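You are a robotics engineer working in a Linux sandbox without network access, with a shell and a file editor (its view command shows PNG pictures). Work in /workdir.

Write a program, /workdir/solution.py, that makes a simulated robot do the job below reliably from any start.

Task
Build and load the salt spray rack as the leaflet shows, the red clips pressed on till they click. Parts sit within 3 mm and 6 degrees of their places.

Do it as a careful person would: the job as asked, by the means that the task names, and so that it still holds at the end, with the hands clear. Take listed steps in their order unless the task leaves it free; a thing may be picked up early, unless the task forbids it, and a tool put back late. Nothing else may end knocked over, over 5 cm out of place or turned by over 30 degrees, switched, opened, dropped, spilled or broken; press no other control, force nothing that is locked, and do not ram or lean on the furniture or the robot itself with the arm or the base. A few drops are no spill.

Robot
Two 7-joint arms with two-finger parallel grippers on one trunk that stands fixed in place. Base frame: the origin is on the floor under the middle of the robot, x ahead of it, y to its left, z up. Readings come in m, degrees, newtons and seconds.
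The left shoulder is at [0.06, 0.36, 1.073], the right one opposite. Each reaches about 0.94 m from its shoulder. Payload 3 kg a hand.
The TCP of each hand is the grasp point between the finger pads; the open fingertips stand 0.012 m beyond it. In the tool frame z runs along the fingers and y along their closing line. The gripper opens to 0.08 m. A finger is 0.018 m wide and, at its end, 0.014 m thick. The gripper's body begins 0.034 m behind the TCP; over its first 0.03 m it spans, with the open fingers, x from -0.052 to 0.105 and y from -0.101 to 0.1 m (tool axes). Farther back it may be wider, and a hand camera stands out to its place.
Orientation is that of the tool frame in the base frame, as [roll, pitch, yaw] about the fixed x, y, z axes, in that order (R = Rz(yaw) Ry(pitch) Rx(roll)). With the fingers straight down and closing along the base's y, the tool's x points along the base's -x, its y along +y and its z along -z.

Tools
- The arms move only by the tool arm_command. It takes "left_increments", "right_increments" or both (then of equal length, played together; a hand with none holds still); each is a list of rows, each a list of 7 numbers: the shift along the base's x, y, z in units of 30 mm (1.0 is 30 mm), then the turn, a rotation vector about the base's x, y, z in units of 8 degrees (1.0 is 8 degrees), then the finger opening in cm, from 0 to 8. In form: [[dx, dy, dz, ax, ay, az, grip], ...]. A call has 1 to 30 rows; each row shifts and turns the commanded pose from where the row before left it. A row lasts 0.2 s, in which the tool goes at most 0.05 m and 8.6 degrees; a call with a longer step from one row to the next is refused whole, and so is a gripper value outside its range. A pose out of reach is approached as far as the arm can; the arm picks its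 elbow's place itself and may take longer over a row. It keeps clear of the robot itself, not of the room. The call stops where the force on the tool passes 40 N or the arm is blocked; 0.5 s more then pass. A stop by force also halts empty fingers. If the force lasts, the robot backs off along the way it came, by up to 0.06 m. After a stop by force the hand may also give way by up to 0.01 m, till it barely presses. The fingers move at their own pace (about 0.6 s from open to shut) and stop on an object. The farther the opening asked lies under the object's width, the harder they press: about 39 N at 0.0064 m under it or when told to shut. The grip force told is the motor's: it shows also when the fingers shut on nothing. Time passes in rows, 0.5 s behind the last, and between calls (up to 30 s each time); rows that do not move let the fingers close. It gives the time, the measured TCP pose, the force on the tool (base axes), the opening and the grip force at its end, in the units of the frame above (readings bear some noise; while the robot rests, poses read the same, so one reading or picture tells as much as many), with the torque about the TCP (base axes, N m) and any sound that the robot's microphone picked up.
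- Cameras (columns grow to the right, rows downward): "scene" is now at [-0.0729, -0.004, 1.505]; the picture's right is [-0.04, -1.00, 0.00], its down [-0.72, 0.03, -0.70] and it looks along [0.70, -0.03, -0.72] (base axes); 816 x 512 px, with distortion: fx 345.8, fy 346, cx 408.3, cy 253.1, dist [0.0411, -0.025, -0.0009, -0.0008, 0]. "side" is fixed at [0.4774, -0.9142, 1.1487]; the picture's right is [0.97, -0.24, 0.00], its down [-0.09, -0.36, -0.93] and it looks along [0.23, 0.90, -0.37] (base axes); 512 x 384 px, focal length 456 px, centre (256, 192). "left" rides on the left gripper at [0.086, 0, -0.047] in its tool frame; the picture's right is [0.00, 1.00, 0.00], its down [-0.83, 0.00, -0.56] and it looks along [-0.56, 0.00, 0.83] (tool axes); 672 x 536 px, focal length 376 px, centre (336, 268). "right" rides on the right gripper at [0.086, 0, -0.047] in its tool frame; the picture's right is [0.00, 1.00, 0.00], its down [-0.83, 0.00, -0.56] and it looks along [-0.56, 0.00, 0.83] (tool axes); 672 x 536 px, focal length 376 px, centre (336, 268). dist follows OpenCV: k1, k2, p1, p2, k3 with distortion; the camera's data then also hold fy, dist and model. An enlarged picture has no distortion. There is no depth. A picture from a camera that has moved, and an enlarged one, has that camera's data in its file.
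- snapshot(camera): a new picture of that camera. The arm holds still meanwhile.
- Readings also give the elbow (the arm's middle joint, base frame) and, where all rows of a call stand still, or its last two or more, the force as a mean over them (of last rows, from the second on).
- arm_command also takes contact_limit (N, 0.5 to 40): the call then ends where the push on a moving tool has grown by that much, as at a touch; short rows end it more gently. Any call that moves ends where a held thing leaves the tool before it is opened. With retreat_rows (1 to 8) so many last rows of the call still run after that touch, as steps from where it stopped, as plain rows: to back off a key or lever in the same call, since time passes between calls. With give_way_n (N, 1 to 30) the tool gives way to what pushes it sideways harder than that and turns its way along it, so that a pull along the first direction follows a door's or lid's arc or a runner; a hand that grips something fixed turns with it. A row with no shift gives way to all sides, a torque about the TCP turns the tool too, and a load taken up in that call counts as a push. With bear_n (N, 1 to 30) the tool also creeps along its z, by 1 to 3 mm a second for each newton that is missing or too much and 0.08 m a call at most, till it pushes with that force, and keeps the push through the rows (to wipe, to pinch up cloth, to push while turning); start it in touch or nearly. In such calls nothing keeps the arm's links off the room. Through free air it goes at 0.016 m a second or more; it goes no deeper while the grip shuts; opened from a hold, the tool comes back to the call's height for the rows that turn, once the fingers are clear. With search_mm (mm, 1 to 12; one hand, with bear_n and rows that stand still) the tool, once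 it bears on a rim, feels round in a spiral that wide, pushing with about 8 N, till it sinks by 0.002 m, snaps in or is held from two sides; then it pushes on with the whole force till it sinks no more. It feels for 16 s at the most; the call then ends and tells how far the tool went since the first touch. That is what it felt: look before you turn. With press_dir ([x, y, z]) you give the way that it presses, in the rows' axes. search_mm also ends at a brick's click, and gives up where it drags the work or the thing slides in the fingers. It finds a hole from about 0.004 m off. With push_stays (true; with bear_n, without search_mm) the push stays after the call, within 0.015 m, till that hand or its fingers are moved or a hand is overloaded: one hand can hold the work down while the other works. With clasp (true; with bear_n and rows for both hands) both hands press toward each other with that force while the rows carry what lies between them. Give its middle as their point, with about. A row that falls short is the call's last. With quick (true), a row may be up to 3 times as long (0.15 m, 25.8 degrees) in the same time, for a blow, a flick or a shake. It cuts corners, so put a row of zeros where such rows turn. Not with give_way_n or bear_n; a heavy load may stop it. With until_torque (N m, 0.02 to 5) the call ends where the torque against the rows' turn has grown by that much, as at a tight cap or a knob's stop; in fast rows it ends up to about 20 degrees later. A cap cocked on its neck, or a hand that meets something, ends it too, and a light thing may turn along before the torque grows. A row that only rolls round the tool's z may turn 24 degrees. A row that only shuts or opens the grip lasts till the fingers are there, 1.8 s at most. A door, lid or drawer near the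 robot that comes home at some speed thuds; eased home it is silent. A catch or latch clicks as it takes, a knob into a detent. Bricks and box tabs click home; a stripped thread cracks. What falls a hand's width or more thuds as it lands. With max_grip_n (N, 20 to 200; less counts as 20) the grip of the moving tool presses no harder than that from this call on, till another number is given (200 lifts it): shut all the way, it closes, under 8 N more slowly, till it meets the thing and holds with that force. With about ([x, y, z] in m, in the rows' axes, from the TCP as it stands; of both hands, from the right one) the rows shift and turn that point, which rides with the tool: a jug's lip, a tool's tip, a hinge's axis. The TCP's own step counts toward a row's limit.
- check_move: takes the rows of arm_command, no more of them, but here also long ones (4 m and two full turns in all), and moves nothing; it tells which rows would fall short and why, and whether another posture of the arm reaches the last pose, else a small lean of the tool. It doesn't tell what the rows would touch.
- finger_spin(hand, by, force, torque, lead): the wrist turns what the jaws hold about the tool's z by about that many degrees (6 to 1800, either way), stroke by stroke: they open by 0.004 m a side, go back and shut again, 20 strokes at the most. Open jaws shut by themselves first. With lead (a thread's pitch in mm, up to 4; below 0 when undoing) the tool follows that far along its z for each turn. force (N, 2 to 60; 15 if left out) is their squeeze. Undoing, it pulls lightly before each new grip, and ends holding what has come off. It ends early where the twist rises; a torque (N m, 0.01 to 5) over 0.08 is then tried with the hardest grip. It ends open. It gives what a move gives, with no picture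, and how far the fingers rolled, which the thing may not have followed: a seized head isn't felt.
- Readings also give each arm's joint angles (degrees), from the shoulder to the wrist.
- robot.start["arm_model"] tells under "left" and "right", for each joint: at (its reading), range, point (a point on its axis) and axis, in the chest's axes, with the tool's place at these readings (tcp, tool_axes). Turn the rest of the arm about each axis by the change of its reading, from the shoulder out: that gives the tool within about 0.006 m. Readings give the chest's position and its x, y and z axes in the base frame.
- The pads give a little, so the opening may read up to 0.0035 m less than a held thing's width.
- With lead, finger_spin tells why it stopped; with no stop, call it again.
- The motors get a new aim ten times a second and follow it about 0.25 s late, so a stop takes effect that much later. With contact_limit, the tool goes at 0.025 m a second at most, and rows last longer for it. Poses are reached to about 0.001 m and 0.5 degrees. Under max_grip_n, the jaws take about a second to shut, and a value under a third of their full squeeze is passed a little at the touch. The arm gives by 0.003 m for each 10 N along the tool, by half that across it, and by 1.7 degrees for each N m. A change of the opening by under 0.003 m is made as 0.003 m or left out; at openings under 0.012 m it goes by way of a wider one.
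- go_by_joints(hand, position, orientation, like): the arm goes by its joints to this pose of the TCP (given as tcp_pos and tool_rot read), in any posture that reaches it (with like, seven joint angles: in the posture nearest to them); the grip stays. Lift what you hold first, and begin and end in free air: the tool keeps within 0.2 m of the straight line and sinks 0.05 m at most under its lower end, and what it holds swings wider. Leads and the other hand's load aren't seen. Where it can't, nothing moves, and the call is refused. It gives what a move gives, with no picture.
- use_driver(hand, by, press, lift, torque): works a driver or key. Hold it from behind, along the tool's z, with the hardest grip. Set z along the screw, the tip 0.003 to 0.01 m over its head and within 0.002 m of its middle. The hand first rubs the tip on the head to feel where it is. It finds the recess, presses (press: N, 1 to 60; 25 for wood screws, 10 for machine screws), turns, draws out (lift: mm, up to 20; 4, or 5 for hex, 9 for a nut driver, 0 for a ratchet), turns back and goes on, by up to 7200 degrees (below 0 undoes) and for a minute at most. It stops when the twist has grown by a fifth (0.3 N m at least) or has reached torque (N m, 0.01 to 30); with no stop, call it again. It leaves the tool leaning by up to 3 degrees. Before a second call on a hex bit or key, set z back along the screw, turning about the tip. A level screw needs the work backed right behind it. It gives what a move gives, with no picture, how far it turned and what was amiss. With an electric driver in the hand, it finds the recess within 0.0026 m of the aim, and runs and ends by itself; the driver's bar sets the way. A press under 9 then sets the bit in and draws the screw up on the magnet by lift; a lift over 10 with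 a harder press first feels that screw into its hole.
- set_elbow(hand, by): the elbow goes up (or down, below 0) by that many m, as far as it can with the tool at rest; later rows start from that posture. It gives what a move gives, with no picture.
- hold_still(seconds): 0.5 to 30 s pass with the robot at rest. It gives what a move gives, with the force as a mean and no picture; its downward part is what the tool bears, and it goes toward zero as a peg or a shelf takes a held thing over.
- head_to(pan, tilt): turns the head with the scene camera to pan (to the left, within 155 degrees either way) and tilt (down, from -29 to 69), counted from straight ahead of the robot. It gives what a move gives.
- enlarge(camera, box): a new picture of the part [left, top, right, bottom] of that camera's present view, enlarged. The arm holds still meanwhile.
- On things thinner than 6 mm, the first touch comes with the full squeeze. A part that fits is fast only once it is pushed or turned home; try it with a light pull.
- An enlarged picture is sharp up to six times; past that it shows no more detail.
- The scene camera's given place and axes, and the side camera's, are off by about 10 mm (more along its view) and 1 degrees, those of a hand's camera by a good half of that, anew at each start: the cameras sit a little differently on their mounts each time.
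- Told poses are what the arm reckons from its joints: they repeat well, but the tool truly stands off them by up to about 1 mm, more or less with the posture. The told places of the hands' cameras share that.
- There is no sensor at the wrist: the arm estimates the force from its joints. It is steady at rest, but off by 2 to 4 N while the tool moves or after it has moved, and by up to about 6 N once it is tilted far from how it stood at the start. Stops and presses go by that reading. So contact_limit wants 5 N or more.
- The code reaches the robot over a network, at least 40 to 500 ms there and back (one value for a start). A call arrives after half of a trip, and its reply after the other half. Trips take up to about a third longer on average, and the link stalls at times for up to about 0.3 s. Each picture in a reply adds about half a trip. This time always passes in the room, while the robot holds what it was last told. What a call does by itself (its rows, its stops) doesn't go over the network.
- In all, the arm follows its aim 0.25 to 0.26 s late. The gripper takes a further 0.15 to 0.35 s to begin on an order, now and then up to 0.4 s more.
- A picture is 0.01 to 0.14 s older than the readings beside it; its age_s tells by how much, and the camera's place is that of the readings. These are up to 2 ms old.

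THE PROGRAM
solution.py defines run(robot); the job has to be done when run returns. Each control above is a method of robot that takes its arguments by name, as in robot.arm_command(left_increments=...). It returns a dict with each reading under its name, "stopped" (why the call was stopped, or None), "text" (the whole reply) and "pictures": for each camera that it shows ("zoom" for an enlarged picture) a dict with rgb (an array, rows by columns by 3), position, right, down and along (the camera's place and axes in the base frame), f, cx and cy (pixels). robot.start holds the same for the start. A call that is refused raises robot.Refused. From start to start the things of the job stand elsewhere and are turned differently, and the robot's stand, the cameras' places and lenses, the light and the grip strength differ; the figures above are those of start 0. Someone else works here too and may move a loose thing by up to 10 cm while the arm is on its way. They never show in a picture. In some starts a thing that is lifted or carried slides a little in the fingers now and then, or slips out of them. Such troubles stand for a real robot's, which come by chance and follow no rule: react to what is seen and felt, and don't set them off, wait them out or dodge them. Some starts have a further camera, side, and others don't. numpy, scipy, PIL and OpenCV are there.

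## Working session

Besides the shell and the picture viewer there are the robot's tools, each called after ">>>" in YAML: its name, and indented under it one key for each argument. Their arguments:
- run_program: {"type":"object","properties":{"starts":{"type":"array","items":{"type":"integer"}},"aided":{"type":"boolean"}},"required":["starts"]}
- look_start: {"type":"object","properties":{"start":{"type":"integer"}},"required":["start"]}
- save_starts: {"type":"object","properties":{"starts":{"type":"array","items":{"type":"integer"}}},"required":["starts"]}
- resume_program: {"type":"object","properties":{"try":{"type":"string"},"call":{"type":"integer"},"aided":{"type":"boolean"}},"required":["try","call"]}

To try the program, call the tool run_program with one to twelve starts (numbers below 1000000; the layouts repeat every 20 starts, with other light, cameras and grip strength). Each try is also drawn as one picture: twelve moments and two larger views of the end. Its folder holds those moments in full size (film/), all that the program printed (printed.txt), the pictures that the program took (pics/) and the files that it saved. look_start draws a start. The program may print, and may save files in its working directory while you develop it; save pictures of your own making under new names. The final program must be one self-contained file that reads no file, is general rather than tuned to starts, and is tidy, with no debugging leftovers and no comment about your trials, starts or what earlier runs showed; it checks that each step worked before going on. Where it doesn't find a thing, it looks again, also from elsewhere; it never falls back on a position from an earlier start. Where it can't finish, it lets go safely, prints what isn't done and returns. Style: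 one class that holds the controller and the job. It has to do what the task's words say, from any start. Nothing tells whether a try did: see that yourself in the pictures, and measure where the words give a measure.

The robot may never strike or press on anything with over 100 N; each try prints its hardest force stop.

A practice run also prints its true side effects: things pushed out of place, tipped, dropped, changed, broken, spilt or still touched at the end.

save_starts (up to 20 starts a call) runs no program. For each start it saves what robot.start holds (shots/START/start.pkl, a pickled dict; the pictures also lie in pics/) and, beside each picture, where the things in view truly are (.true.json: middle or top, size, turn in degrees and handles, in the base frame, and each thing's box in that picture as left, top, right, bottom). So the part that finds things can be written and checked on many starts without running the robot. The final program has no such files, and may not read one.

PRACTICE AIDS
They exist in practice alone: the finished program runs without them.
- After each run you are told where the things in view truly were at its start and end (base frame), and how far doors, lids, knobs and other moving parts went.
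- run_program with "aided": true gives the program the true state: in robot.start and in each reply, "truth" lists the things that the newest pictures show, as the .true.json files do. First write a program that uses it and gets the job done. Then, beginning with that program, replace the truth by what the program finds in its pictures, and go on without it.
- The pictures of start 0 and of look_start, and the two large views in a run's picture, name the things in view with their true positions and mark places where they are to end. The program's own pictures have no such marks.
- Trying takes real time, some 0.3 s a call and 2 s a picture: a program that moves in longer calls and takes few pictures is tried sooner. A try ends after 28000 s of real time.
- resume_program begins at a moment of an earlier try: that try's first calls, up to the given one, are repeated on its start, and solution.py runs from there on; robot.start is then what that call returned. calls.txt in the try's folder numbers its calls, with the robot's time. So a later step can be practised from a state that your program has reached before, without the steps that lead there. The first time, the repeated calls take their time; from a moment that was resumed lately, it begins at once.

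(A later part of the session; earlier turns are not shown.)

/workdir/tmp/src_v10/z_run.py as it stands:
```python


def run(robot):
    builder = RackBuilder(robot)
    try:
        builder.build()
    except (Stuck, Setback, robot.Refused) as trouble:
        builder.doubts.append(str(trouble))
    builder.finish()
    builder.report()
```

```bash
cd /workdir; sed -n 275,470p src/k_robot.py
```

```text
            pads = pad_view(views)
            guess = best_guess([clues(v, "grey", [], 4) for v in views], RACK_BASE, aim, self.bench)
            base = Record(kind=RACK_BASE, shape=BASE, pose=guess, seat=None)
            adjust(views, [base], (12, 8, 5, 3, 2, 1.3, 1), [pads])
            if support(views, BASE, base.pose) > 0.62 and support([pads], OPEN_PADS, np.eye(4)) > 0.68:
                plate = carry(base.pose, box((10, 70), 100, (PLATE, PLATE)) * MM)
                lens.grey = np.median(np.concatenate([pick(v.rgb, project(v, plate)[0]) for v in views]), 0)
                return base, views, pads
        raise Stuck("the base is not in sight")

    def side_of(self, hand):
        return carry(self.base.pose, (-0.03, 0.31 if hand == "left" else -0.31, 0))

    def survey(self):
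        """Finds the base, calibrates both cameras on it, and finds all that stands around it."""
        aim, views, pad_views = self.find_mat(), [], []
        self.things = [Record(shape=shape([unseen]), pose=pose(aim), seat=None)
                       for unseen in (box((170, 450), 700, (0, 270)), box(600, 1200, (0, 80)))]
        for hand in HANDS:
            self.base, near, pads = self.calibrate(hand, aim)
            aim, self.bench = self.base.pose[:3, 3], self.base.pose[2, 3]
            views += near + self.look_around(hand, self.side_of(hand), 0.38, 4)
            pad_views.append(pads)
        self.things = [self.base]
        for kind in BOARDS:
            self.find_fixture(kind, views)
        adjust(views, self.things, (5, 3, 2, 1.3, 1), pad_views)
        self.bench = self.base.pose[2, 3]
        self.homes = {board.kind.name: middle_of(board) for board in self.boards()}
        for kind in CLUTTER:
            self.find_fixture(kind, views)
        self.find_parts(PARTS, views)
        for kind in PARTS:
            if self.missing(kind):
                self.search(kind)

    def search(self, kind):
        """Looks for the missing parts of a kind: where one was last seen, then all over the bench."""
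        aims = [self.side_of("left"), self.side_of("right"), self.base.pose[:3, 3]]
        aims = [(aim, 0.34, 4) for aim in (aims if any(kind is k for k in FRAME_PARTS) else aims[1:] + aims[:1])]
        if kind.name in self.last_seen:
            aim = np.r_[self.last_seen.pop(kind.name)[:2], self.bench + 0.02]
            aims = [(aim, 0.27, 3)] + sorted(aims, key=lambda a: norm(a[0] - aim))
        for aim, distance, count in aims:
            views = self.look_around(self.nearer_hand(aim), aim, distance, count)
            self.recheck(views)
            self.find_parts([k for k in PARTS if k is kind or k.name in self.last_seen], views)
            if not self.missing(kind):
                return

    def recheck(self, views):
        """Checks the boards and the loose parts that some views show, as they may have been pushed."""
        for thing in self.boards() + self.loose():
            others = self.others(thing)
            if sum(len(seen_edges(view, thing.shape, thing.pose, others).at) for view in views) < 130:
                continue
            where, share = fit(views, thing.shape, thing.pose, 3 * MM, others, errors((2, 2, 0.2), (0.1, 0.1, 0.7)))
            self.note("recheck", thing, views[0], where, share)
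            if not thing.kind.fixture:
                if share < 0.42:
                    self.forget(thing, middle_of(thing))
            elif share > 0.6:
                thing.pose = where
            else:
                self.find_board(thing)

    def find_board(self, board):
        views = self.look_around(self.nearer_hand(middle_of(board)), middle_of(board), 0.38, 3)
        self.things = self.others(board)
        self.find_fixture(board.kind, views)
        if self.missing(board.kind):
            self.things.append(board)

    def forget(self, thing, spot):
        self.things = [t for t in self.things if t is not thing]
        self.last_seen[thing.kind.name] = spot

    def of_kind(self, kind):
        return [t for t in self.things if t.kind is kind]

    def loose(self, kind=None):
        return [t for t in self.others() if t.seat is None and not t.kind.fixture and (kind is None or t.kind is kind)]

    def boards(self):
        return [board for kind in BOARDS for board in self.of_kind(kind)]

    def seated(self):
        return [t for t in self.things if t.seat is not None]

    def find_fixture(self, kind, views):
        """Searches some views for a board, or for one of the things that stand around."""
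        evidence = [clues(v, kind.colour, [t for t in self.things if t.kind.blocks_view], 4) for v in views]
        score, best = 0, None
        for spot in islice(self.hot_spots(evidence, 0.012, 0.1), 9):
            where = best_guess(evidence, kind, spot, self.bench)
            where = fit(views, kind.shape, where, 8 * MM, slack=LEVEL * 0.03 + 1e-4)[0]
            (colour,), (edges,) = likeness(evidence, kind.shape, where[None])
            overlap = (gaps(carry(where, kind.shape.skin), self.things, 0.01) < 5 * MM).mean()
            if colour > 0.1 and overlap < 0.4 and colour + edges > score:
                score, best = colour + edges, where
            if score > kind.sure:
                break
        if score > 0.7 * kind.sure:
            self.add(kind, best)

    def find_parts(self, kinds, views):
        """Searches some views for the parts of some kinds that are not known yet."""
        views, before = [without(v, self.things) for v in views], len(self.things)
        for kind in kinds:
            doubtful, known = [], len(self.things)
            masks = [t for t in self.things if t.kind.blocks_view]
            for score, where in chain(self.candidates(kind, views, masks),
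                                      self.candidates(kind, views, [t for t in masks if t.kind.fixture])):
                doubtful.append((score, where))
                if score > SURE:
                    self.add(kind, where)
            for score, where in sorted(doubtful, key=lambda d: -d[0]):
                if score > LIKELY and self.missing(kind) and self.is_free(kind, where, self.mirages):
                    self.add(kind, where)
            views = [without(v, self.things[known:]) for v in views]
        self.sort_finishes([t for t in self.things[before:] if t.shape is BOLT], views)

    def sort_finishes(self, bolts, views):
        """Deals the finishes out among some bolts by their colours."""
        kinds, shares = [bolt.kind for bolt in bolts], {}
        for kind in {k.name: k for k in kinds}.values():
            evidence = [clues(v, kind.colour, [], 1) for v in views]
            shares[kind.name] = likeness(evidence, BOLT, np.array([b.pose for b in bolts]))[0]
        if bolts:
            for kind, i in zip(kinds, linear_sum_assignment([-shares[k.name] for k in kinds])[1]):
                bolts[i].kind = kind

    def missing(self, kind):
        return kind.count - len(self.of_kind(kind))

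    def is_free(self, kind, where, mirages=()):
        """Whether no known part already fills the room that a new one would take."""
        parts = [t for t in [*self.things, *mirages] if not t.kind.fixture]
        return (gaps(carry(where, kind.shape.skin), parts, 2 * MM) < MM).mean() < 0.3

    def add(self, kind, where):
        if not kind.fixture:
            where = settled(kind, where, height_map([t for t in self.things if t.kind.fixture], self.bench))
        self.things.append(Record(kind=kind, shape=kind.shape, pose=where, seat=None))

    def hot_spots(self, evidence, step, apart):
        """Yields the places over the bench where the views agree best on a colour, outside known things."""
        cells = np.moveaxis(np.mgrid[-0.33:0.27:step, -0.66:0.66:step, 0.006:0.112:1.4 * step], 0, -1)
        grid = carry(self.base.pose, cells)
        heat = heat_map(evidence, grid)
        while heat.max() > 0.002:
            spot = grid.reshape(-1, 3)[heat.argmax()]
            known = gaps(spot, self.things, 0.01) < 3 * MM and step < 0.01
            heat[norm((grid - spot) * (1, 1, known)) < (0.012 if known else apart)] = 0
            if not known:
                yield spot

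    def candidates(self, kind, views, masks):
        """Yields scored poses for a missing part: from the boards' places for it, then from the
        pictures, outside some masking things."""
        if not self.missing(kind):
            return
        evidence, heights = [clues(v, kind.colour, masks, 1) for v in views], height_map(self.others(), self.bench)
        guesses = [t.pose @ home for k, board, home in HOMES for t in self.things if k is kind and t.shape is board]
        if len(kind.twins) > 4:
            floor = np.moveaxis(np.mgrid[-0.33:0.27:0.003, -0.66:0.66:0.003, 0:0.009:0.008], 0, -1)
            guesses = standing_guesses(evidence, kind.shape, carry(self.base.pose, floor))
        spots = islice(self.hot_spots(evidence, 0.006, 0.022), 14)
        for spot, guess in chain(((g[:3, 3], g) for g in guesses), ((s, None) for s in spots)):
            near = [c for c in evidence
                    if in_frame(c.view, project(c.view, spot)[0]) and norm(c.view.camera[:3, 3] - spot) < 0.55]
            if guess is None:
                guess = best_guess(near, kind, spot, self.bench)
            where, share = polish([c.view for c in near], kind, guess, self.things)
            points = carry(where, kind.shape.edges.at)
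            unlikely = len(near) < 2 or headroom(heights, points) > 0.02 or points[:, 2].min() < self.bench - 5 * MM
            if self.is_free(kind, where):
                yield share + min(likeness(near, kind.shape, where[None])[0][0] - 0.4, 0) - 0.15 * unlikely, where
            if not self.missing(kind):
                return

    # -- Close looks ----------------------------------------------------------------------------

    def confirm(self, hand, thing, least=0.58):
        """Measures a part from the hand over it, and forgets it if too few of its edges show."""
        view, others = self.look(hand, carry(thing.pose, thing.shape.corners)), self.others(thing)
        slack, about = errors((2, 2, 0.3), (1, 1, 4)), pose(middle_of(thing))
        where, share = fit([view], thing.shape, thing.pose, 3 * MM, others, slack, about)
        if share < 0.8:
            wider = fit([view], thing.shape, where, 6 * MM, others, slack * (1 + LEVEL), about)
            where, share = wider if wider[1] > max(share + 0.1, 0.75) else (where, share)
        self.note("confirm", thing, view, where, share)
        if share < least:
            self.mirages.append(thing)
            self.forget(thing, thing.pose[:3, 3])
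            raise Setback(f"the {thing.kind.name} is not where it was")
```

```bash
cd /workdir; sed -n 470,640p src/k_robot.py; cat src/z_run.py
```

```text
            raise Setback(f"the {thing.kind.name} is not where it was")
        thing.pose = where

    def has_lost_hold(self):
        return self.opening(self.held.hand) < self.held.width - 5 * MM

    def measure_held(self, view, *alternatives):
        """Measures how the held part sits between the pads. Tells whether it has slid there.
        A slide along the line of sight hardly shows, so it takes more to be believed. None is
        looked for where just a bolt's thread shows, as each turn of that could pass for its tip."""
        held, others = self.held, self.others()
        if self.has_lost_hold():
            raise Setback(f"the {held.thing.kind.name} slipped out")
        tool, form = self.tool(held.hand), held.thing.shape
        pads, before = tool @ PAD, held.pose
        fits = [fit([view], form, tool @ before, 3 * MM, others, errors((0.2, 0.2, 0.2), (1, 2, 1)), pads)]
        fits += [fit([view], form, tool @ other, 4 * MM, others, errors((0.4, 1.5, 0.4), (3, 2, 3)), pads)
                 for other in alternatives]
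        where, share = max(fits, key=lambda f: f[1])
        if share < 0.75 and not is_held_by_shank(held):
            slips = [pose(a * d * MM) for a in (X, Z) for d in (-6, 6, -13, 13)] + list(turn(Y, [0, -10, 10, -25, 25]))
            spot, sight = carry(inverse(tool @ before), pads[:3, 3]), unit(pads[:3, 3] - view.camera[:3, 3])
            least, slack = max(share + 0.1, 0.62), errors((2, 0.3, 2), (1, 6, 1))
            for slip in slips:
                slid = fit([view], form, pads @ slip @ inverse(PAD) @ before, 5 * MM, others, slack, pads)
                credit = slid[1] - 35 * max(abs((carry(slid[0], spot) - pads[:3, 3]) @ sight) - 2 * MM, 0)
                if credit > least:
                    (where, share), least = slid, credit
        self.note("held", held.thing, view, where, share, tool @ before)
        held.pose, held.share = inverse(tool) @ where, share
        view.fingers.append(Record(shape=form, pose=where))
        return norm(carry(held.pose, form.corners) - carry(before, form.corners)).max() > 4 * MM

    def measure_rack(self, views):
        """Measures the base again with the frame on it. Tells whether it is still there."""
        frame = [self.base] + [t for t in self.seated() if any(t.kind is kind for kind in FRAME_PARTS)]
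        form, others = assembly(frame, self.base.pose), self.others(*frame)
        where, share = fit(views, form, self.base.pose, 4 * MM, others, errors((1.5, 1.5, 0.5), (0.1, 0.1, 0.1)))
        in_sight = sum(len(seen_edges(view, form, where, others).at) for view in views) > 120
        if in_sight and share < 0.58:
            wider = fit(views, form, where, 9 * MM, others, errors((5, 5, 0.4), (0.1, 0.1, 2)))
            where, share = wider if wider[1] > share + 0.15 else (where, share)
        self.note("base", self.base, views[0], where, share)
        self.move_rack(where)
        return share > 0.5 or not in_sight

    def move_rack(self, where):
        change, self.base.pose = where @ inverse(self.base.pose), where
        for thing in self.seated():
            thing.pose = change @ thing.pose

    def find_rack(self):
        """Looks for the base from several sides, in case it has been moved."""
        aim = self.base.pose[:3, 3]
        views = self.look_around(self.working, aim, 0.32, 3)
        others = self.others(self.base)
        guess = best_guess([clues(v, "grey", [], 4) for v in views], RACK_BASE, aim, self.bench)
        fits = [fit(views, BASE, start, 8 * MM, others, LEVEL * 0.02 + 1e-4) for start in (self.base.pose, guess)]
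        self.move_rack(max(fits, key=lambda f: f[1])[0])

    def hosts(self, kind, seat):
        points = carry(self.base.pose @ seat, kind.shape.edges.at)
        return [t for t in self.seated() if t.kind is kind.host and gaps(points, [t], 0.01).min() < 4 * MM]

    def seat_pose(self, kind, seat):
        """Where a seat truly is: it goes along with the parts that it is in."""
        if seat is None:
            return None
        where, shifts = self.base.pose @ seat, []
        for host in self.hosts(kind, seat):
            meant = self.base.pose @ host.seat
            mouth = carry(inverse(meant) @ where, kind.depth * Z).clip(host.shape.low, host.shape.high)
            shifts.append((carry(host.pose, mouth) - carry(meant, mouth)) * (1, 1, 0))
        return pose(np.mean(shifts, 0)) @ where if shifts else where

    def measure_seat(self, view, seat):
        """Measures the rack under the held part."""
        if not self.measure_rack([view]):
            self.find_rack()
            raise Setback("the base is not where it was")
        for host in self.hosts(self.held.thing.kind, seat):
            where, share = fit([view], host.shape, host.pose, 2 * MM, self.others(host),
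                               errors((0.5, 0.5, 0.2), (0.3, 0.3, 0.3)))
            self.note("host", host, view, where, share)
            if share > 0.5:
                host.pose = where

    def measure_seated(self, thing, seat, views):
        """Measures a part at its seat. Tells whether it shows there."""
        meant, form, others = self.base.pose @ seat, thing.shape, self.others(thing)
        fits = [fit(views, form, thing.pose, 1.4 * MM, others, errors((0.2, 0.2, 0.1), (0.5, 0.5, 0.5))),
                fit(views, form, meant, 2.5 * MM, others, errors((0.3, 0.3, 0.1), (2, 2, 2))),
                fit(views, form, meant, 5 * MM, others, errors((0.7, 0.7, 3), (3, 3, 8))),
                *(fit(views, form, meant @ perch, 2.5 * MM, others, errors((0.5, 0.5, 0.5), (0.5, 2, 0.5)))
                  for perch in thing.kind.perches)]
        thing.pose, share = max(fits, key=lambda f: f[1] + 0.08 * is_in_place(thing.kind, f[0], meant))
        self.note("sits", thing, views[0], thing.pose, share, meant)
        return share > 0.5

    def verify(self, thing, seat, views):
        """Checks a part at its seat, if need be again from other sides. If it is not in place, it
        counts as loose or as lost."""
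        for again in (False, True):
            if again:
                views = self.look_around(self.working, middle_of(thing), 0.25, 3) or views
                self.measure_rack(views)
            shows = self.measure_seated(thing, seat, views)
            if shows and is_in_place(thing.kind, thing.pose, self.base.pose @ seat):
                thing.seat = seat
                return
        thing.seat = None
        if not shows:
            self.forget(thing, thing.pose[:3, 3])

    def note(self, *args):
        pass

    # -- Moving parts ---------------------------------------------------------------------------

    def rise_over(self, thing, tool, opening):
        """How far a hand at a part has to rise for its fingers to be well over it."""
        top = carry(thing.pose, thing.shape.corners)[:, 2].max()
        return max(0.03, top + 0.015 - carry(tool, finger_points(opening))[:, 2].min())

    def reach_for(self, move):
        """Puts the open fingers round a part as planned."""
        hand, thing = move.hand, move.thing
        grip, rise = inverse(thing.pose) @ move.tool, self.rise_over(thing, move.tool, move.opening)
        self.travel(hand, raised(move.tool, rise), move.opening)
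        self.confirm(hand, thing)
        goal = thing.pose @ grip
        self.drive(hand, self.line(self.tool(hand), raised(goal, rise - 8 * MM), 0.01)
                   + self.line(raised(goal, rise - 8 * MM), goal, 4 * MM) + [goal], contact_limit=7)
        if norm(between(self.tool(hand), goal)[:3]) > 2.5 * MM:
            self.forget(thing, thing.pose[:3, 3])
            raise Setback(f"the fingers met something beside the {thing.kind.name}")

    def draw_off(self, hand, thing, opening, axis=Z):
        """Opens the fingers and draws them off a part."""
        self.set_jaws(hand, opening)
        self.slide(hand, raised(self.tool(hand), self.rise_over(thing, self.tool(hand), opening), axis), 0.012)

    def stroke(self, hand, tool, shift):
        """Presses the shut fingers down at a pose under the hand, and draws them along."""
        self.slide(hand, raised(tool, -3 * MM), 3 * MM, contact_limit=6)
        path = self.line(self.tool(hand), pose(shift) @ self.tool(hand), 6 * MM)
        self.drive(hand, [self.tool(hand)] * 3 + path, bear_n=8, press_dir=[0, 0, -1])
        self.slide(hand, raised(self.tool(hand), 0.04), 0.012)

    def drag(self, move):
        """Draws a part along the bench as planned."""
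        self.travel(move.hand, raised(move.tool, 0.04), 0)
        self.confirm(move.hand, move.thing, 0.4)
        self.stroke(move.hand, move.tool, move.stroke)
        self.forget(move.thing, middle_of(move.thing) + move.stroke)

    def put_right(self, board):
        """Draws a board back to where it stood, if it has been pushed well away from there."""
        middle = middle_of(board)
        shift, hand = (self.homes[board.kind.name] - middle) * (1, 1, 0), self.nearer_hand(middle)
        if norm(shift) > 0.03:
            spots, tools = presses(self.arms[hand], self.room(board), board)
            if len(spots):
                tool = tools[np.argmin(100 * norm(spots - middle) + 5 * norm(lean_and_twist(tools)[0]))]
                self.travel(hand, raised(tool, 0.025), 0)
                self.stroke(hand, tool, shift)
                self.find_board(board)

    def take(self, move):
        """Grips a part as planned and lifts it."""
        hand, thing, kind = move.hand, move.thing, move.thing.kind


def run(robot):
    builder = RackBuilder(robot)
    try:
        builder.build()
    except Exception as trouble:
        builder.doubts.append(f"{type(trouble).__name__}: {trouble}")
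    builder.finish()
    builder.report()
```

```bash
cd /workdir; cat src/h_plan.py
```

```text
# ---------------------------------------------------------------------------------------------
# Planning: which hand and which grip take a part from where it lies to its seat
# ---------------------------------------------------------------------------------------------

WIDE_OPEN = 0.08
REGRIP_COST = 6
BENCH_FRONT, BENCH_SIDE = 0.22, 0.6


def make_room(things, base, snags=()):
    """Maps of the heights of some things on the bench, as they are and with growing margins.
    snags: the tool poses at which moves have failed."""
    heights = height_map(things, base[2, 3])
    return Record(base=base, snags=snags, bare=heights,
                  tight=widened(heights, 2), loose=widened(heights, 7), wide=widened(heights, 22))


def brink(base, points):
    """The risk that a part which falls at some points leaves the bench: 1 at its edge."""
    x, y, _ = np.moveaxis(carry(inverse(base), points), -1, 0)
    return np.exp(-np.minimum(BENCH_FRONT + x, BENCH_SIDE - np.abs(y)) / 0.05)


def ways(kind, grips, gives, up):
    """The tool poses and costs, by twin, give and grip, of all ways to put a hand on a part."""
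    square = kind.twins[:, None, None] @ grips.tools
    pads, slopes = pose((square @ PAD)[..., :3, 3]), gives[:, None]
    tools = pads @ turn(unit(np.cross(square[..., :3, 1], up)), slopes) @ inverse(pads) @ square
    return tools, np.broadcast_to(grips.costs + (slopes / 5) ** 2, tools.shape[:3])


def squared(where, grip, share):
    """A part's pose in the tool's frame once the closing pads have centred it for a grip, and
    turned it a share of the way to it."""
    closing, pads = where[:3, :3] @ grip[:3, 1], PAD[:3, 3]
    square = PAD @ turn(unit(np.cross(closing, Y)), share * np.arccos(min(closing[1], 1)) / DEG) @ inverse(PAD) @ where
    return pose(Y * (pads - (square @ grip @ PAD)[:3, 3])) @ square


def lift_needed(room, tools, openings):
    """How much higher the hand has to be to keep clear of things, and to keep well clear."""
    fingers, palm = carry(tools, finger_points(openings)), carry(tools, PALM_POINTS)
    return (np.maximum(0.7 * MM - headroom(room.tight, fingers), 4 * MM - headroom(room.loose, palm)),
            np.maximum(-headroom(room.loose, fingers), 10 * MM - headroom(room.wide, palm)))


def least_openings(form, axes, tools, widths):
    """How wide the fingers must open to come straight down over a part (infinite if they cannot)."""
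    alone, openings = pose((0.8, 0, 0), axes), np.full(len(tools), np.inf)
    room = make_room([Record(shape=form, pose=alone)], pose(-Z))
    for extra in np.array([8, 12, 17, 24, 32, 44]) * MM:
        left = np.flatnonzero(np.isinf(openings) & (widths + extra <= WIDE_OPEN))
        left = left[lift_needed(room, alone @ tools[left], widths[left] + extra - 1.5 * MM)[0] <= 0]
        openings[left] = widths[left] + extra
    return openings


def within_reach(arm, tools):
    return norm(carry(tools, -0.207 * Z) - arm.points[0]) < 0.81


def posture_cost(arm, room, tools):
    """The strain of an arm at some tool poses, how near its wrist comes to things, and how like
    they are to those that have failed."""
    joints, strain = solve_arm(arm, tools)
    for snag in room.snags:
        closing, fingers = (norm(np.cross(tools[:, :3, k], snag[:3, k])) for k in (1, 2))
        apart = norm(tools[:, :2, 3] - snag[:2, 3])
        strain += 9 * np.exp(-(apart / 0.02) ** 2 - (closing / 0.4) ** 2 - (fingers / 0.5) ** 2)
    spare = headroom(room.wide, wrist_points(arm, joints))
    return strain + np.where(spare > 5 * MM, 2 * np.exp(-spare.clip(0) / 0.02), np.inf)


def rate(arm, room, kind, grips, gives, places, lift):
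    """All ways in which a hand has the room and the reach to hold a part at one of some places,
    if need be staying higher by up to lift. The places differ by a shift and a turn about z."""
    tools, costs = ways(kind, grips, gives, places[0][2, :3])
    lean = np.arccos(np.clip(-(places[0] @ tools)[..., 2, 2], -1, 1)) / DEG
    twin, give, grip = np.nonzero(lean < 68)
    tools, costs = tools[twin, give, grip], (costs + (lean / 35) ** 2)[twin, give, grip]
    place, way = np.nonzero(within_reach(arm, places[:, None] @ tools))
    openings = grips.openings[grip]
    unset = np.unique(way[np.isinf(openings[way])])
    openings[unset] = least_openings(kind.shape, places[0][:3, :3], tools[unset], grips.widths[grip[unset]])
    place, way = (a[np.isfinite(openings[way])] for a in (place, way))
    needed, wanted = lift_needed(room, places[place] @ tools[way], openings[way])
    place, way, needed, wanted = (a[needed <= lift] for a in (place, way, needed.clip(0), wanted))
    at, cost = pose(np.outer(needed, Z)) @ places[place] @ tools[way], costs[way]
    if len(way):
        cost = cost + posture_cost(arm, room, at) + np.sqrt(needed / MM) + 1.5 * (wanted > needed + 2 * MM)
    return Record(cost=cost, tool=at, place=place, twin=twin[way], give=gives[give[way]], grip=grip[way],
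                  opening=openings[way], lift=needed)


def cheapest(options, extra=0):
    """The best one of some rated ways, or None."""
    costs = options.cost + extra
    if not np.isfinite(costs).any():
        return None
    best = costs.argmin()
    return Record(**{**{key: values[best] for key, values in vars(options).items()}, "cost": costs[best]})


def least_by(groups, count, costs):
    least = np.full(count, np.inf)
    np.minimum.at(least, groups, costs)
    return least


def rate_taking(arm, room, thing):
    """The ways to take a part. Those in which a finger hardly gets down to it cost more."""
    kind, height = thing.kind, np.ptp(carry(thing.pose, thing.shape.corners)[:, 2])
    options = rate(arm, room, kind, kind.grips, kind.gives, thing.pose[None], min(5 * MM, 0.7 * MM + 0.35 * height))
    short = options.lift + kind.grips.widths[options.grip] / 2 * np.abs(np.sin(options.give * DEG))
    options.cost += np.maximum(0, short / MM - 4) ** 2
    return options


def rate_seating(arm, room, kind, grips, seat):
    options = rate(arm, room, kind, grips, kind.gives[:3], seat[None], kind.drop)
    options.cost += np.abs(options.give)
    return options


def rate_parking(arm, room, kind, grips, lot):
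    return rate(arm, room, kind, grips, kind.gives[:1], lot.places, lot.drop)


def parking_lots(arms, room, thing, seat):
    """Good free places on the bench to put a part down on its way to a seat, in groups that lie
    alike. Without a seat they are well away from where the part lay."""
    kind, form, base, lots = thing.kind, thing.shape, room.base, []
    spots = np.array(list(product(range(-180, 150, 15), range(-540, 541, 20), [0]))) * MM
    at, yaws = carry(base, spots), np.arange(0, 360, 30)
    apart = norm(at - middle_of(thing))
    detour = 12 * np.exp(-(apart / 0.1) ** 2) + apart if seat is None else 2 * (apart + norm(at - seat[:3, 3]))
    far = [(np.maximum(0, norm((at - arm.points[0])[:, :2]) - 0.62) / 0.07) ** 2 for arm in arms.values()]
    for rest, rest_cost in zip(kind.rests, kind.rest_costs):
        lying = rest @ pose(-(form.low + form.high) / 2)
        lying[2, 3] -= lowest(form, lying)
        alike = (np.abs((lying @ kind.twins)[:, 2, :3] - lying[2, :3]).max(1) < 0.01).sum()
        places = base @ pose(spots) @ turn(Z, yaws[yaws < 360 / alike])[:, None] @ lying
        points = carry(places, sparse(form.edges.at, 10 * MM))
        floor = ground(room.bare, points).min(-1)
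        places[..., 2, 3] += floor - base[2, 3]
        costs = REGRIP_COST + rest_cost + detour + 8 * brink(base, points).max(-1) \
            + 1.5 * (ground(room.wide, points).max(-1) > floor + MM) + (floor > base[2, 3] + MM)
        costs[(ground(room.loose, points).max(-1) > floor + MM) | (floor > base[2, 3] + 10 * MM)] = np.inf
        chosen = sorted({(i, k) for i, row in enumerate(costs) for strain in (*far, sum(far))
                         for k in spread_out(at, row + strain, 4)})
        if chosen:
            chosen = tuple(np.transpose(chosen))
            lots.append(Record(places=places[chosen], costs=costs[chosen],
                               drop=5 * MM if lying[2, 3] < 12 * MM else MM))
    return lots


def spread_out(spots, costs, count):
    """Yields the indices of some cheap spots that are not next to each other."""
    for _ in range(count):
        if np.isfinite(costs.min()):
            yield costs.argmin()
            costs = np.where(norm(spots - spots[costs.argmin()]) < 0.06, np.inf, costs)


def onward_costs(arms, room, kind, seat, lots):
    """For each hand and grip, what it costs to get a part to its seat from there, by way of some
    lots if need be; without a seat, to one of the lots. Notes the same for the lots' places."""
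    count, onward = len(kind.grips.costs), {}
    for hand in HANDS:
        onward[hand] = np.full(count, np.inf)
        if seat is not None:
            options = rate_seating(arms[hand], room, kind, kind.grips, seat)
            onward[hand] = least_by(options.grip, count, options.cost)
    holds = [(lot, hand, rate_parking(arms[hand], room, kind, kind.grips, lot)) for lot in lots for hand in HANDS]
    for lot in lots:
        lot.onward = lot.costs + (0 if seat is None else np.inf)
    for _ in range(4):
        for lot, hand, hold in holds:
            leaving = least_by(hold.place, len(lot.places), hold.cost + onward[hand][hold.grip])
            lot.onward = np.minimum(lot.onward, lot.costs + leaving)
        for lot, hand, hold in holds:
            onward[hand] = np.minimum(onward[hand], least_by(hold.grip, count, hold.cost + lot.onward[hold.place]))
    return onward


def plan_taking(arms, room, thing, seat):
    """The hand and the grip with which to start a part toward its seat, or None."""
    taking = {hand: rate_taking(arms[hand], room, thing) for hand in HANDS}
    for relay in (False, True):
        onward = onward_costs(arms, room, thing.kind, seat, parking_lots(arms, room, thing, seat) if relay else [])
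        moves = [Record(hand=hand, thing=thing, **vars(best)) for hand in HANDS
                 if (best := cheapest(taking[hand], onward[hand][taking[hand].grip]))]
        move = min(moves, key=lambda m: m.cost, default=None)
        if move and move.cost < 2 * REGRIP_COST or not any(np.isfinite(t.cost).any() for t in taking.values()):
            break
    return move


def is_held_by_shank(held):
    return held.thing.shape is BOLT and held.width < HEAD_WIDTH * MM


def is_held_well(held):
    """Whether a held part's pose is known well enough to seat it. It takes more after each setback."""
    return held.share + 0.2 * is_held_by_shank(held) > 0.52 + 0.12 * held.setbacks


def plan_putting(arms, room, held, seat):
    """Where and how to put down a held part: in its seat, or at a place on its way there. Or None."""
    kind, arm = held.thing.kind, arms[held.hand]
    grip = Record(tools=inverse(held.pose)[None], widths=kind.grips.widths[[held.grip]],
                  openings=kind.grips.openings[[held.grip]], costs=np.zeros(1))
    moves = []
    if seat is not None and is_held_well(held) and (best := cheapest(rate_seating(arm, room, kind, grip, seat))):
        moves.append(Record(seated=True, goal=seat, **vars(best)))
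    if not moves or moves[0].cost > 2 * REGRIP_COST:
        lots = parking_lots(arms, room, held.thing, seat)
        onward_costs(arms, room, kind, seat, lots)
        for lot in lots:
            options = rate_parking(arm, room, kind, grip, lot)
            if best := cheapest(options, np.minimum(lot.onward, 99 + lot.costs)[options.place]):
                moves.append(Record(seated=False, goal=lot.places[best.place], **vars(best)))
    return min(moves, key=lambda m: m.cost, default=None)


def dragged(thing, spots, strokes):
    """The poses that a part goes through when some spots of it are drawn along by some strokes."""
    middle = middle_of(thing)
    spread = 1.5 * (norm((carry(thing.pose, thing.shape.skin) - middle)[:, :2]) ** 2).mean()
    step, moves = strokes / 6, [pose(np.broadcast_to(middle, spots.shape))]
    for _ in range(6):
        lever = (moves[-1][:, :3, :3] @ ((spots - middle) * (1, 1, 0))[..., None])[..., 0]
        spin = np.cross(lever, step) / (spread + norm(lever) ** 2)[:, None]
        axes = (turn(Z, spin[:, 2] / DEG) @ moves[-1])[:, :3, :3]
        moves.append(pose(moves[-1][:, :3, 3] + step - np.cross(spin, lever), axes))
    return np.array(moves) @ pose(-middle) @ thing.pose


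def shoving_cost(room, swept, lengths):
    """How badly a part would shove other things, or rub them along, on each of some drags."""
    deep = [(ground(-widened(-room.bare, depth), swept) > swept[..., 2] + 2 * MM).any(-1) for depth in (2, 7, 13, 21)]
    rubs = (ground(room.bare, swept) > room.base[2, 3] + 2 * MM).any(-1)
    return lengths * (150 * deep[0].mean(0) + 100 * rubs.mean(0)) + np.dot((1, 3, 6, 30), np.any(deep, 1))


def level_steps(count, least, most):
    """Random horizontal vectors with lengths in a range."""
    return turn(Z, RANDOM.uniform(0, 360, count))[:, :3, 0] * RANDOM.uniform(least, most, (count, 1))


def presses(arm, room, thing):
    """Random spots on top of a part, and poses in which the shut fingers can press on them."""
    count, skin, own = 12000, carry(thing.pose, thing.shape.skin), height_map([thing], 0)
    tops = skin[(skin[:, 2] > ground(own, skin) - MM) & (skin[:, 2] < 3 * MM - ground(widened(-own, 3), skin))]
    spots = RANDOM.choice(tops if len(tops) else skin[[skin[:, 2].argmax()]], count)
    tools = tool_pose(np.zeros(3), level_steps(count, 0, 55 * DEG), RANDOM.uniform(-np.pi, np.pi, count))
    tips = carry(tools, box(18, 29, (12, 12)) * MM)
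    tools[:, :3, 3] = spots - tips[np.arange(count), tips[..., 2].argmin(1)]
    good = np.flatnonzero(within_reach(arm, tools))[:3000]
    good = good[headroom(own, carry(tools[good], np.r_[finger_points(0), PALM_POINTS])) > -1.5 * MM]
    good = good[lift_needed(room, tools[good], 0)[0] <= 0]
    good = good[np.isfinite(posture_cost(arm, room, tools[good]))] if len(good) else good
    return spots[good], tools[good]


def rate_dragging(arm, room, thing):
    """Random strokes of the shut fingers, pressed on top of a part."""
    spots, tools = presses(arm, room, thing)
    if not len(spots):
        return Record(cost=np.zeros(0))
    some, strokes = RANDOM.integers(len(spots), size=4000), level_steps(4000, 0.02, 0.16)
    spots, tools, shifts = spots[some], tools[some], np.linspace(0, strokes, 7)
    sinking = Z * np.clip(spots[:, 2:] - room.base[2, 3] - 13 * MM, 0, 14 * MM)
    blocked = np.any([lift_needed(room, pose(shift - sinking) @ tools, 0)[0] > 0 for shift in shifts[2:]], 0)
    poses = dragged(thing, spots, strokes)
    swept = carry(poses, sparse(thing.shape.edges.at, 8 * MM))
    nearest = norm((swept[-1] - arm.points[0])[..., :2]).min(-1)
    cost = sum(shoving_cost(room, points[1:], norm(strokes)) for points in (swept, swept[0] + shifts[:, :, None])) \
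        + 12 * brink(room.base, swept[-1]).max(-1) + 20 * norm(strokes) + 200 * np.maximum(0, nearest - 0.77) \
        + sum(posture_cost(arm, room, pose(shift) @ tools) for shift in shifts[[0, -1]]) / 3
    return Record(cost=np.where(blocked, np.inf, cost), tool=tools, stroke=strokes, result=poses[-1])


def come_to_rest(room, thing, move):
    """The part as it will lie after a drag, which tips it over if it stands on a narrow side."""
    skin, where = carry(thing.pose, thing.shape.skin), move.result
    headings = turn(Z, np.arange(0, 360, 2))[:, :3, 0]
    widths = np.ptp(skin @ headings.T, axis=0) + (headings @ unit(move.stroke) < 0.8)
    if np.ptp(skin[:, 2]) > 1.5 * widths.min():
        middle, tipping = middle_of(thing), turn(np.cross(Z, headings[widths.argmin()]), 90)
        where = pose(middle + move.stroke) @ tipping @ pose(-middle) @ thing.pose
    where = levelled(thing.kind, where)
    where[2, 3] -= headroom(room.bare, carry(where, thing.shape.edges.at)).clip(0)
    return Record(kind=thing.kind, shape=thing.shape, pose=where)


def taking_cost(arms, room, thing):
    return 1.5 * min(rate_taking(arm, room, thing).cost.min(initial=70) for arm in arms.values())


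def plan_dragging(arms, room, thing):
    """A stroke that drags or tips a part to where it is easier to take, or None."""
    best = None
    for hand, arm in arms.items():
        options = rate_dragging(arm, room, thing)
        for _ in range(600):
            move = cheapest(options)
            if not move or best and move.cost > best.cost:
                break
            ends = carry(options.result, thing.shape.corners)
            options.cost[norm(ends - carry(move.result, thing.shape.corners)).max(-1) < 0.015] = np.inf
            move.cost += taking_cost(arms, room, come_to_rest(room, thing, move))
            if not best or move.cost < best.cost:
                best = Record(hand=hand, thing=thing, **vars(move))
    return best
```

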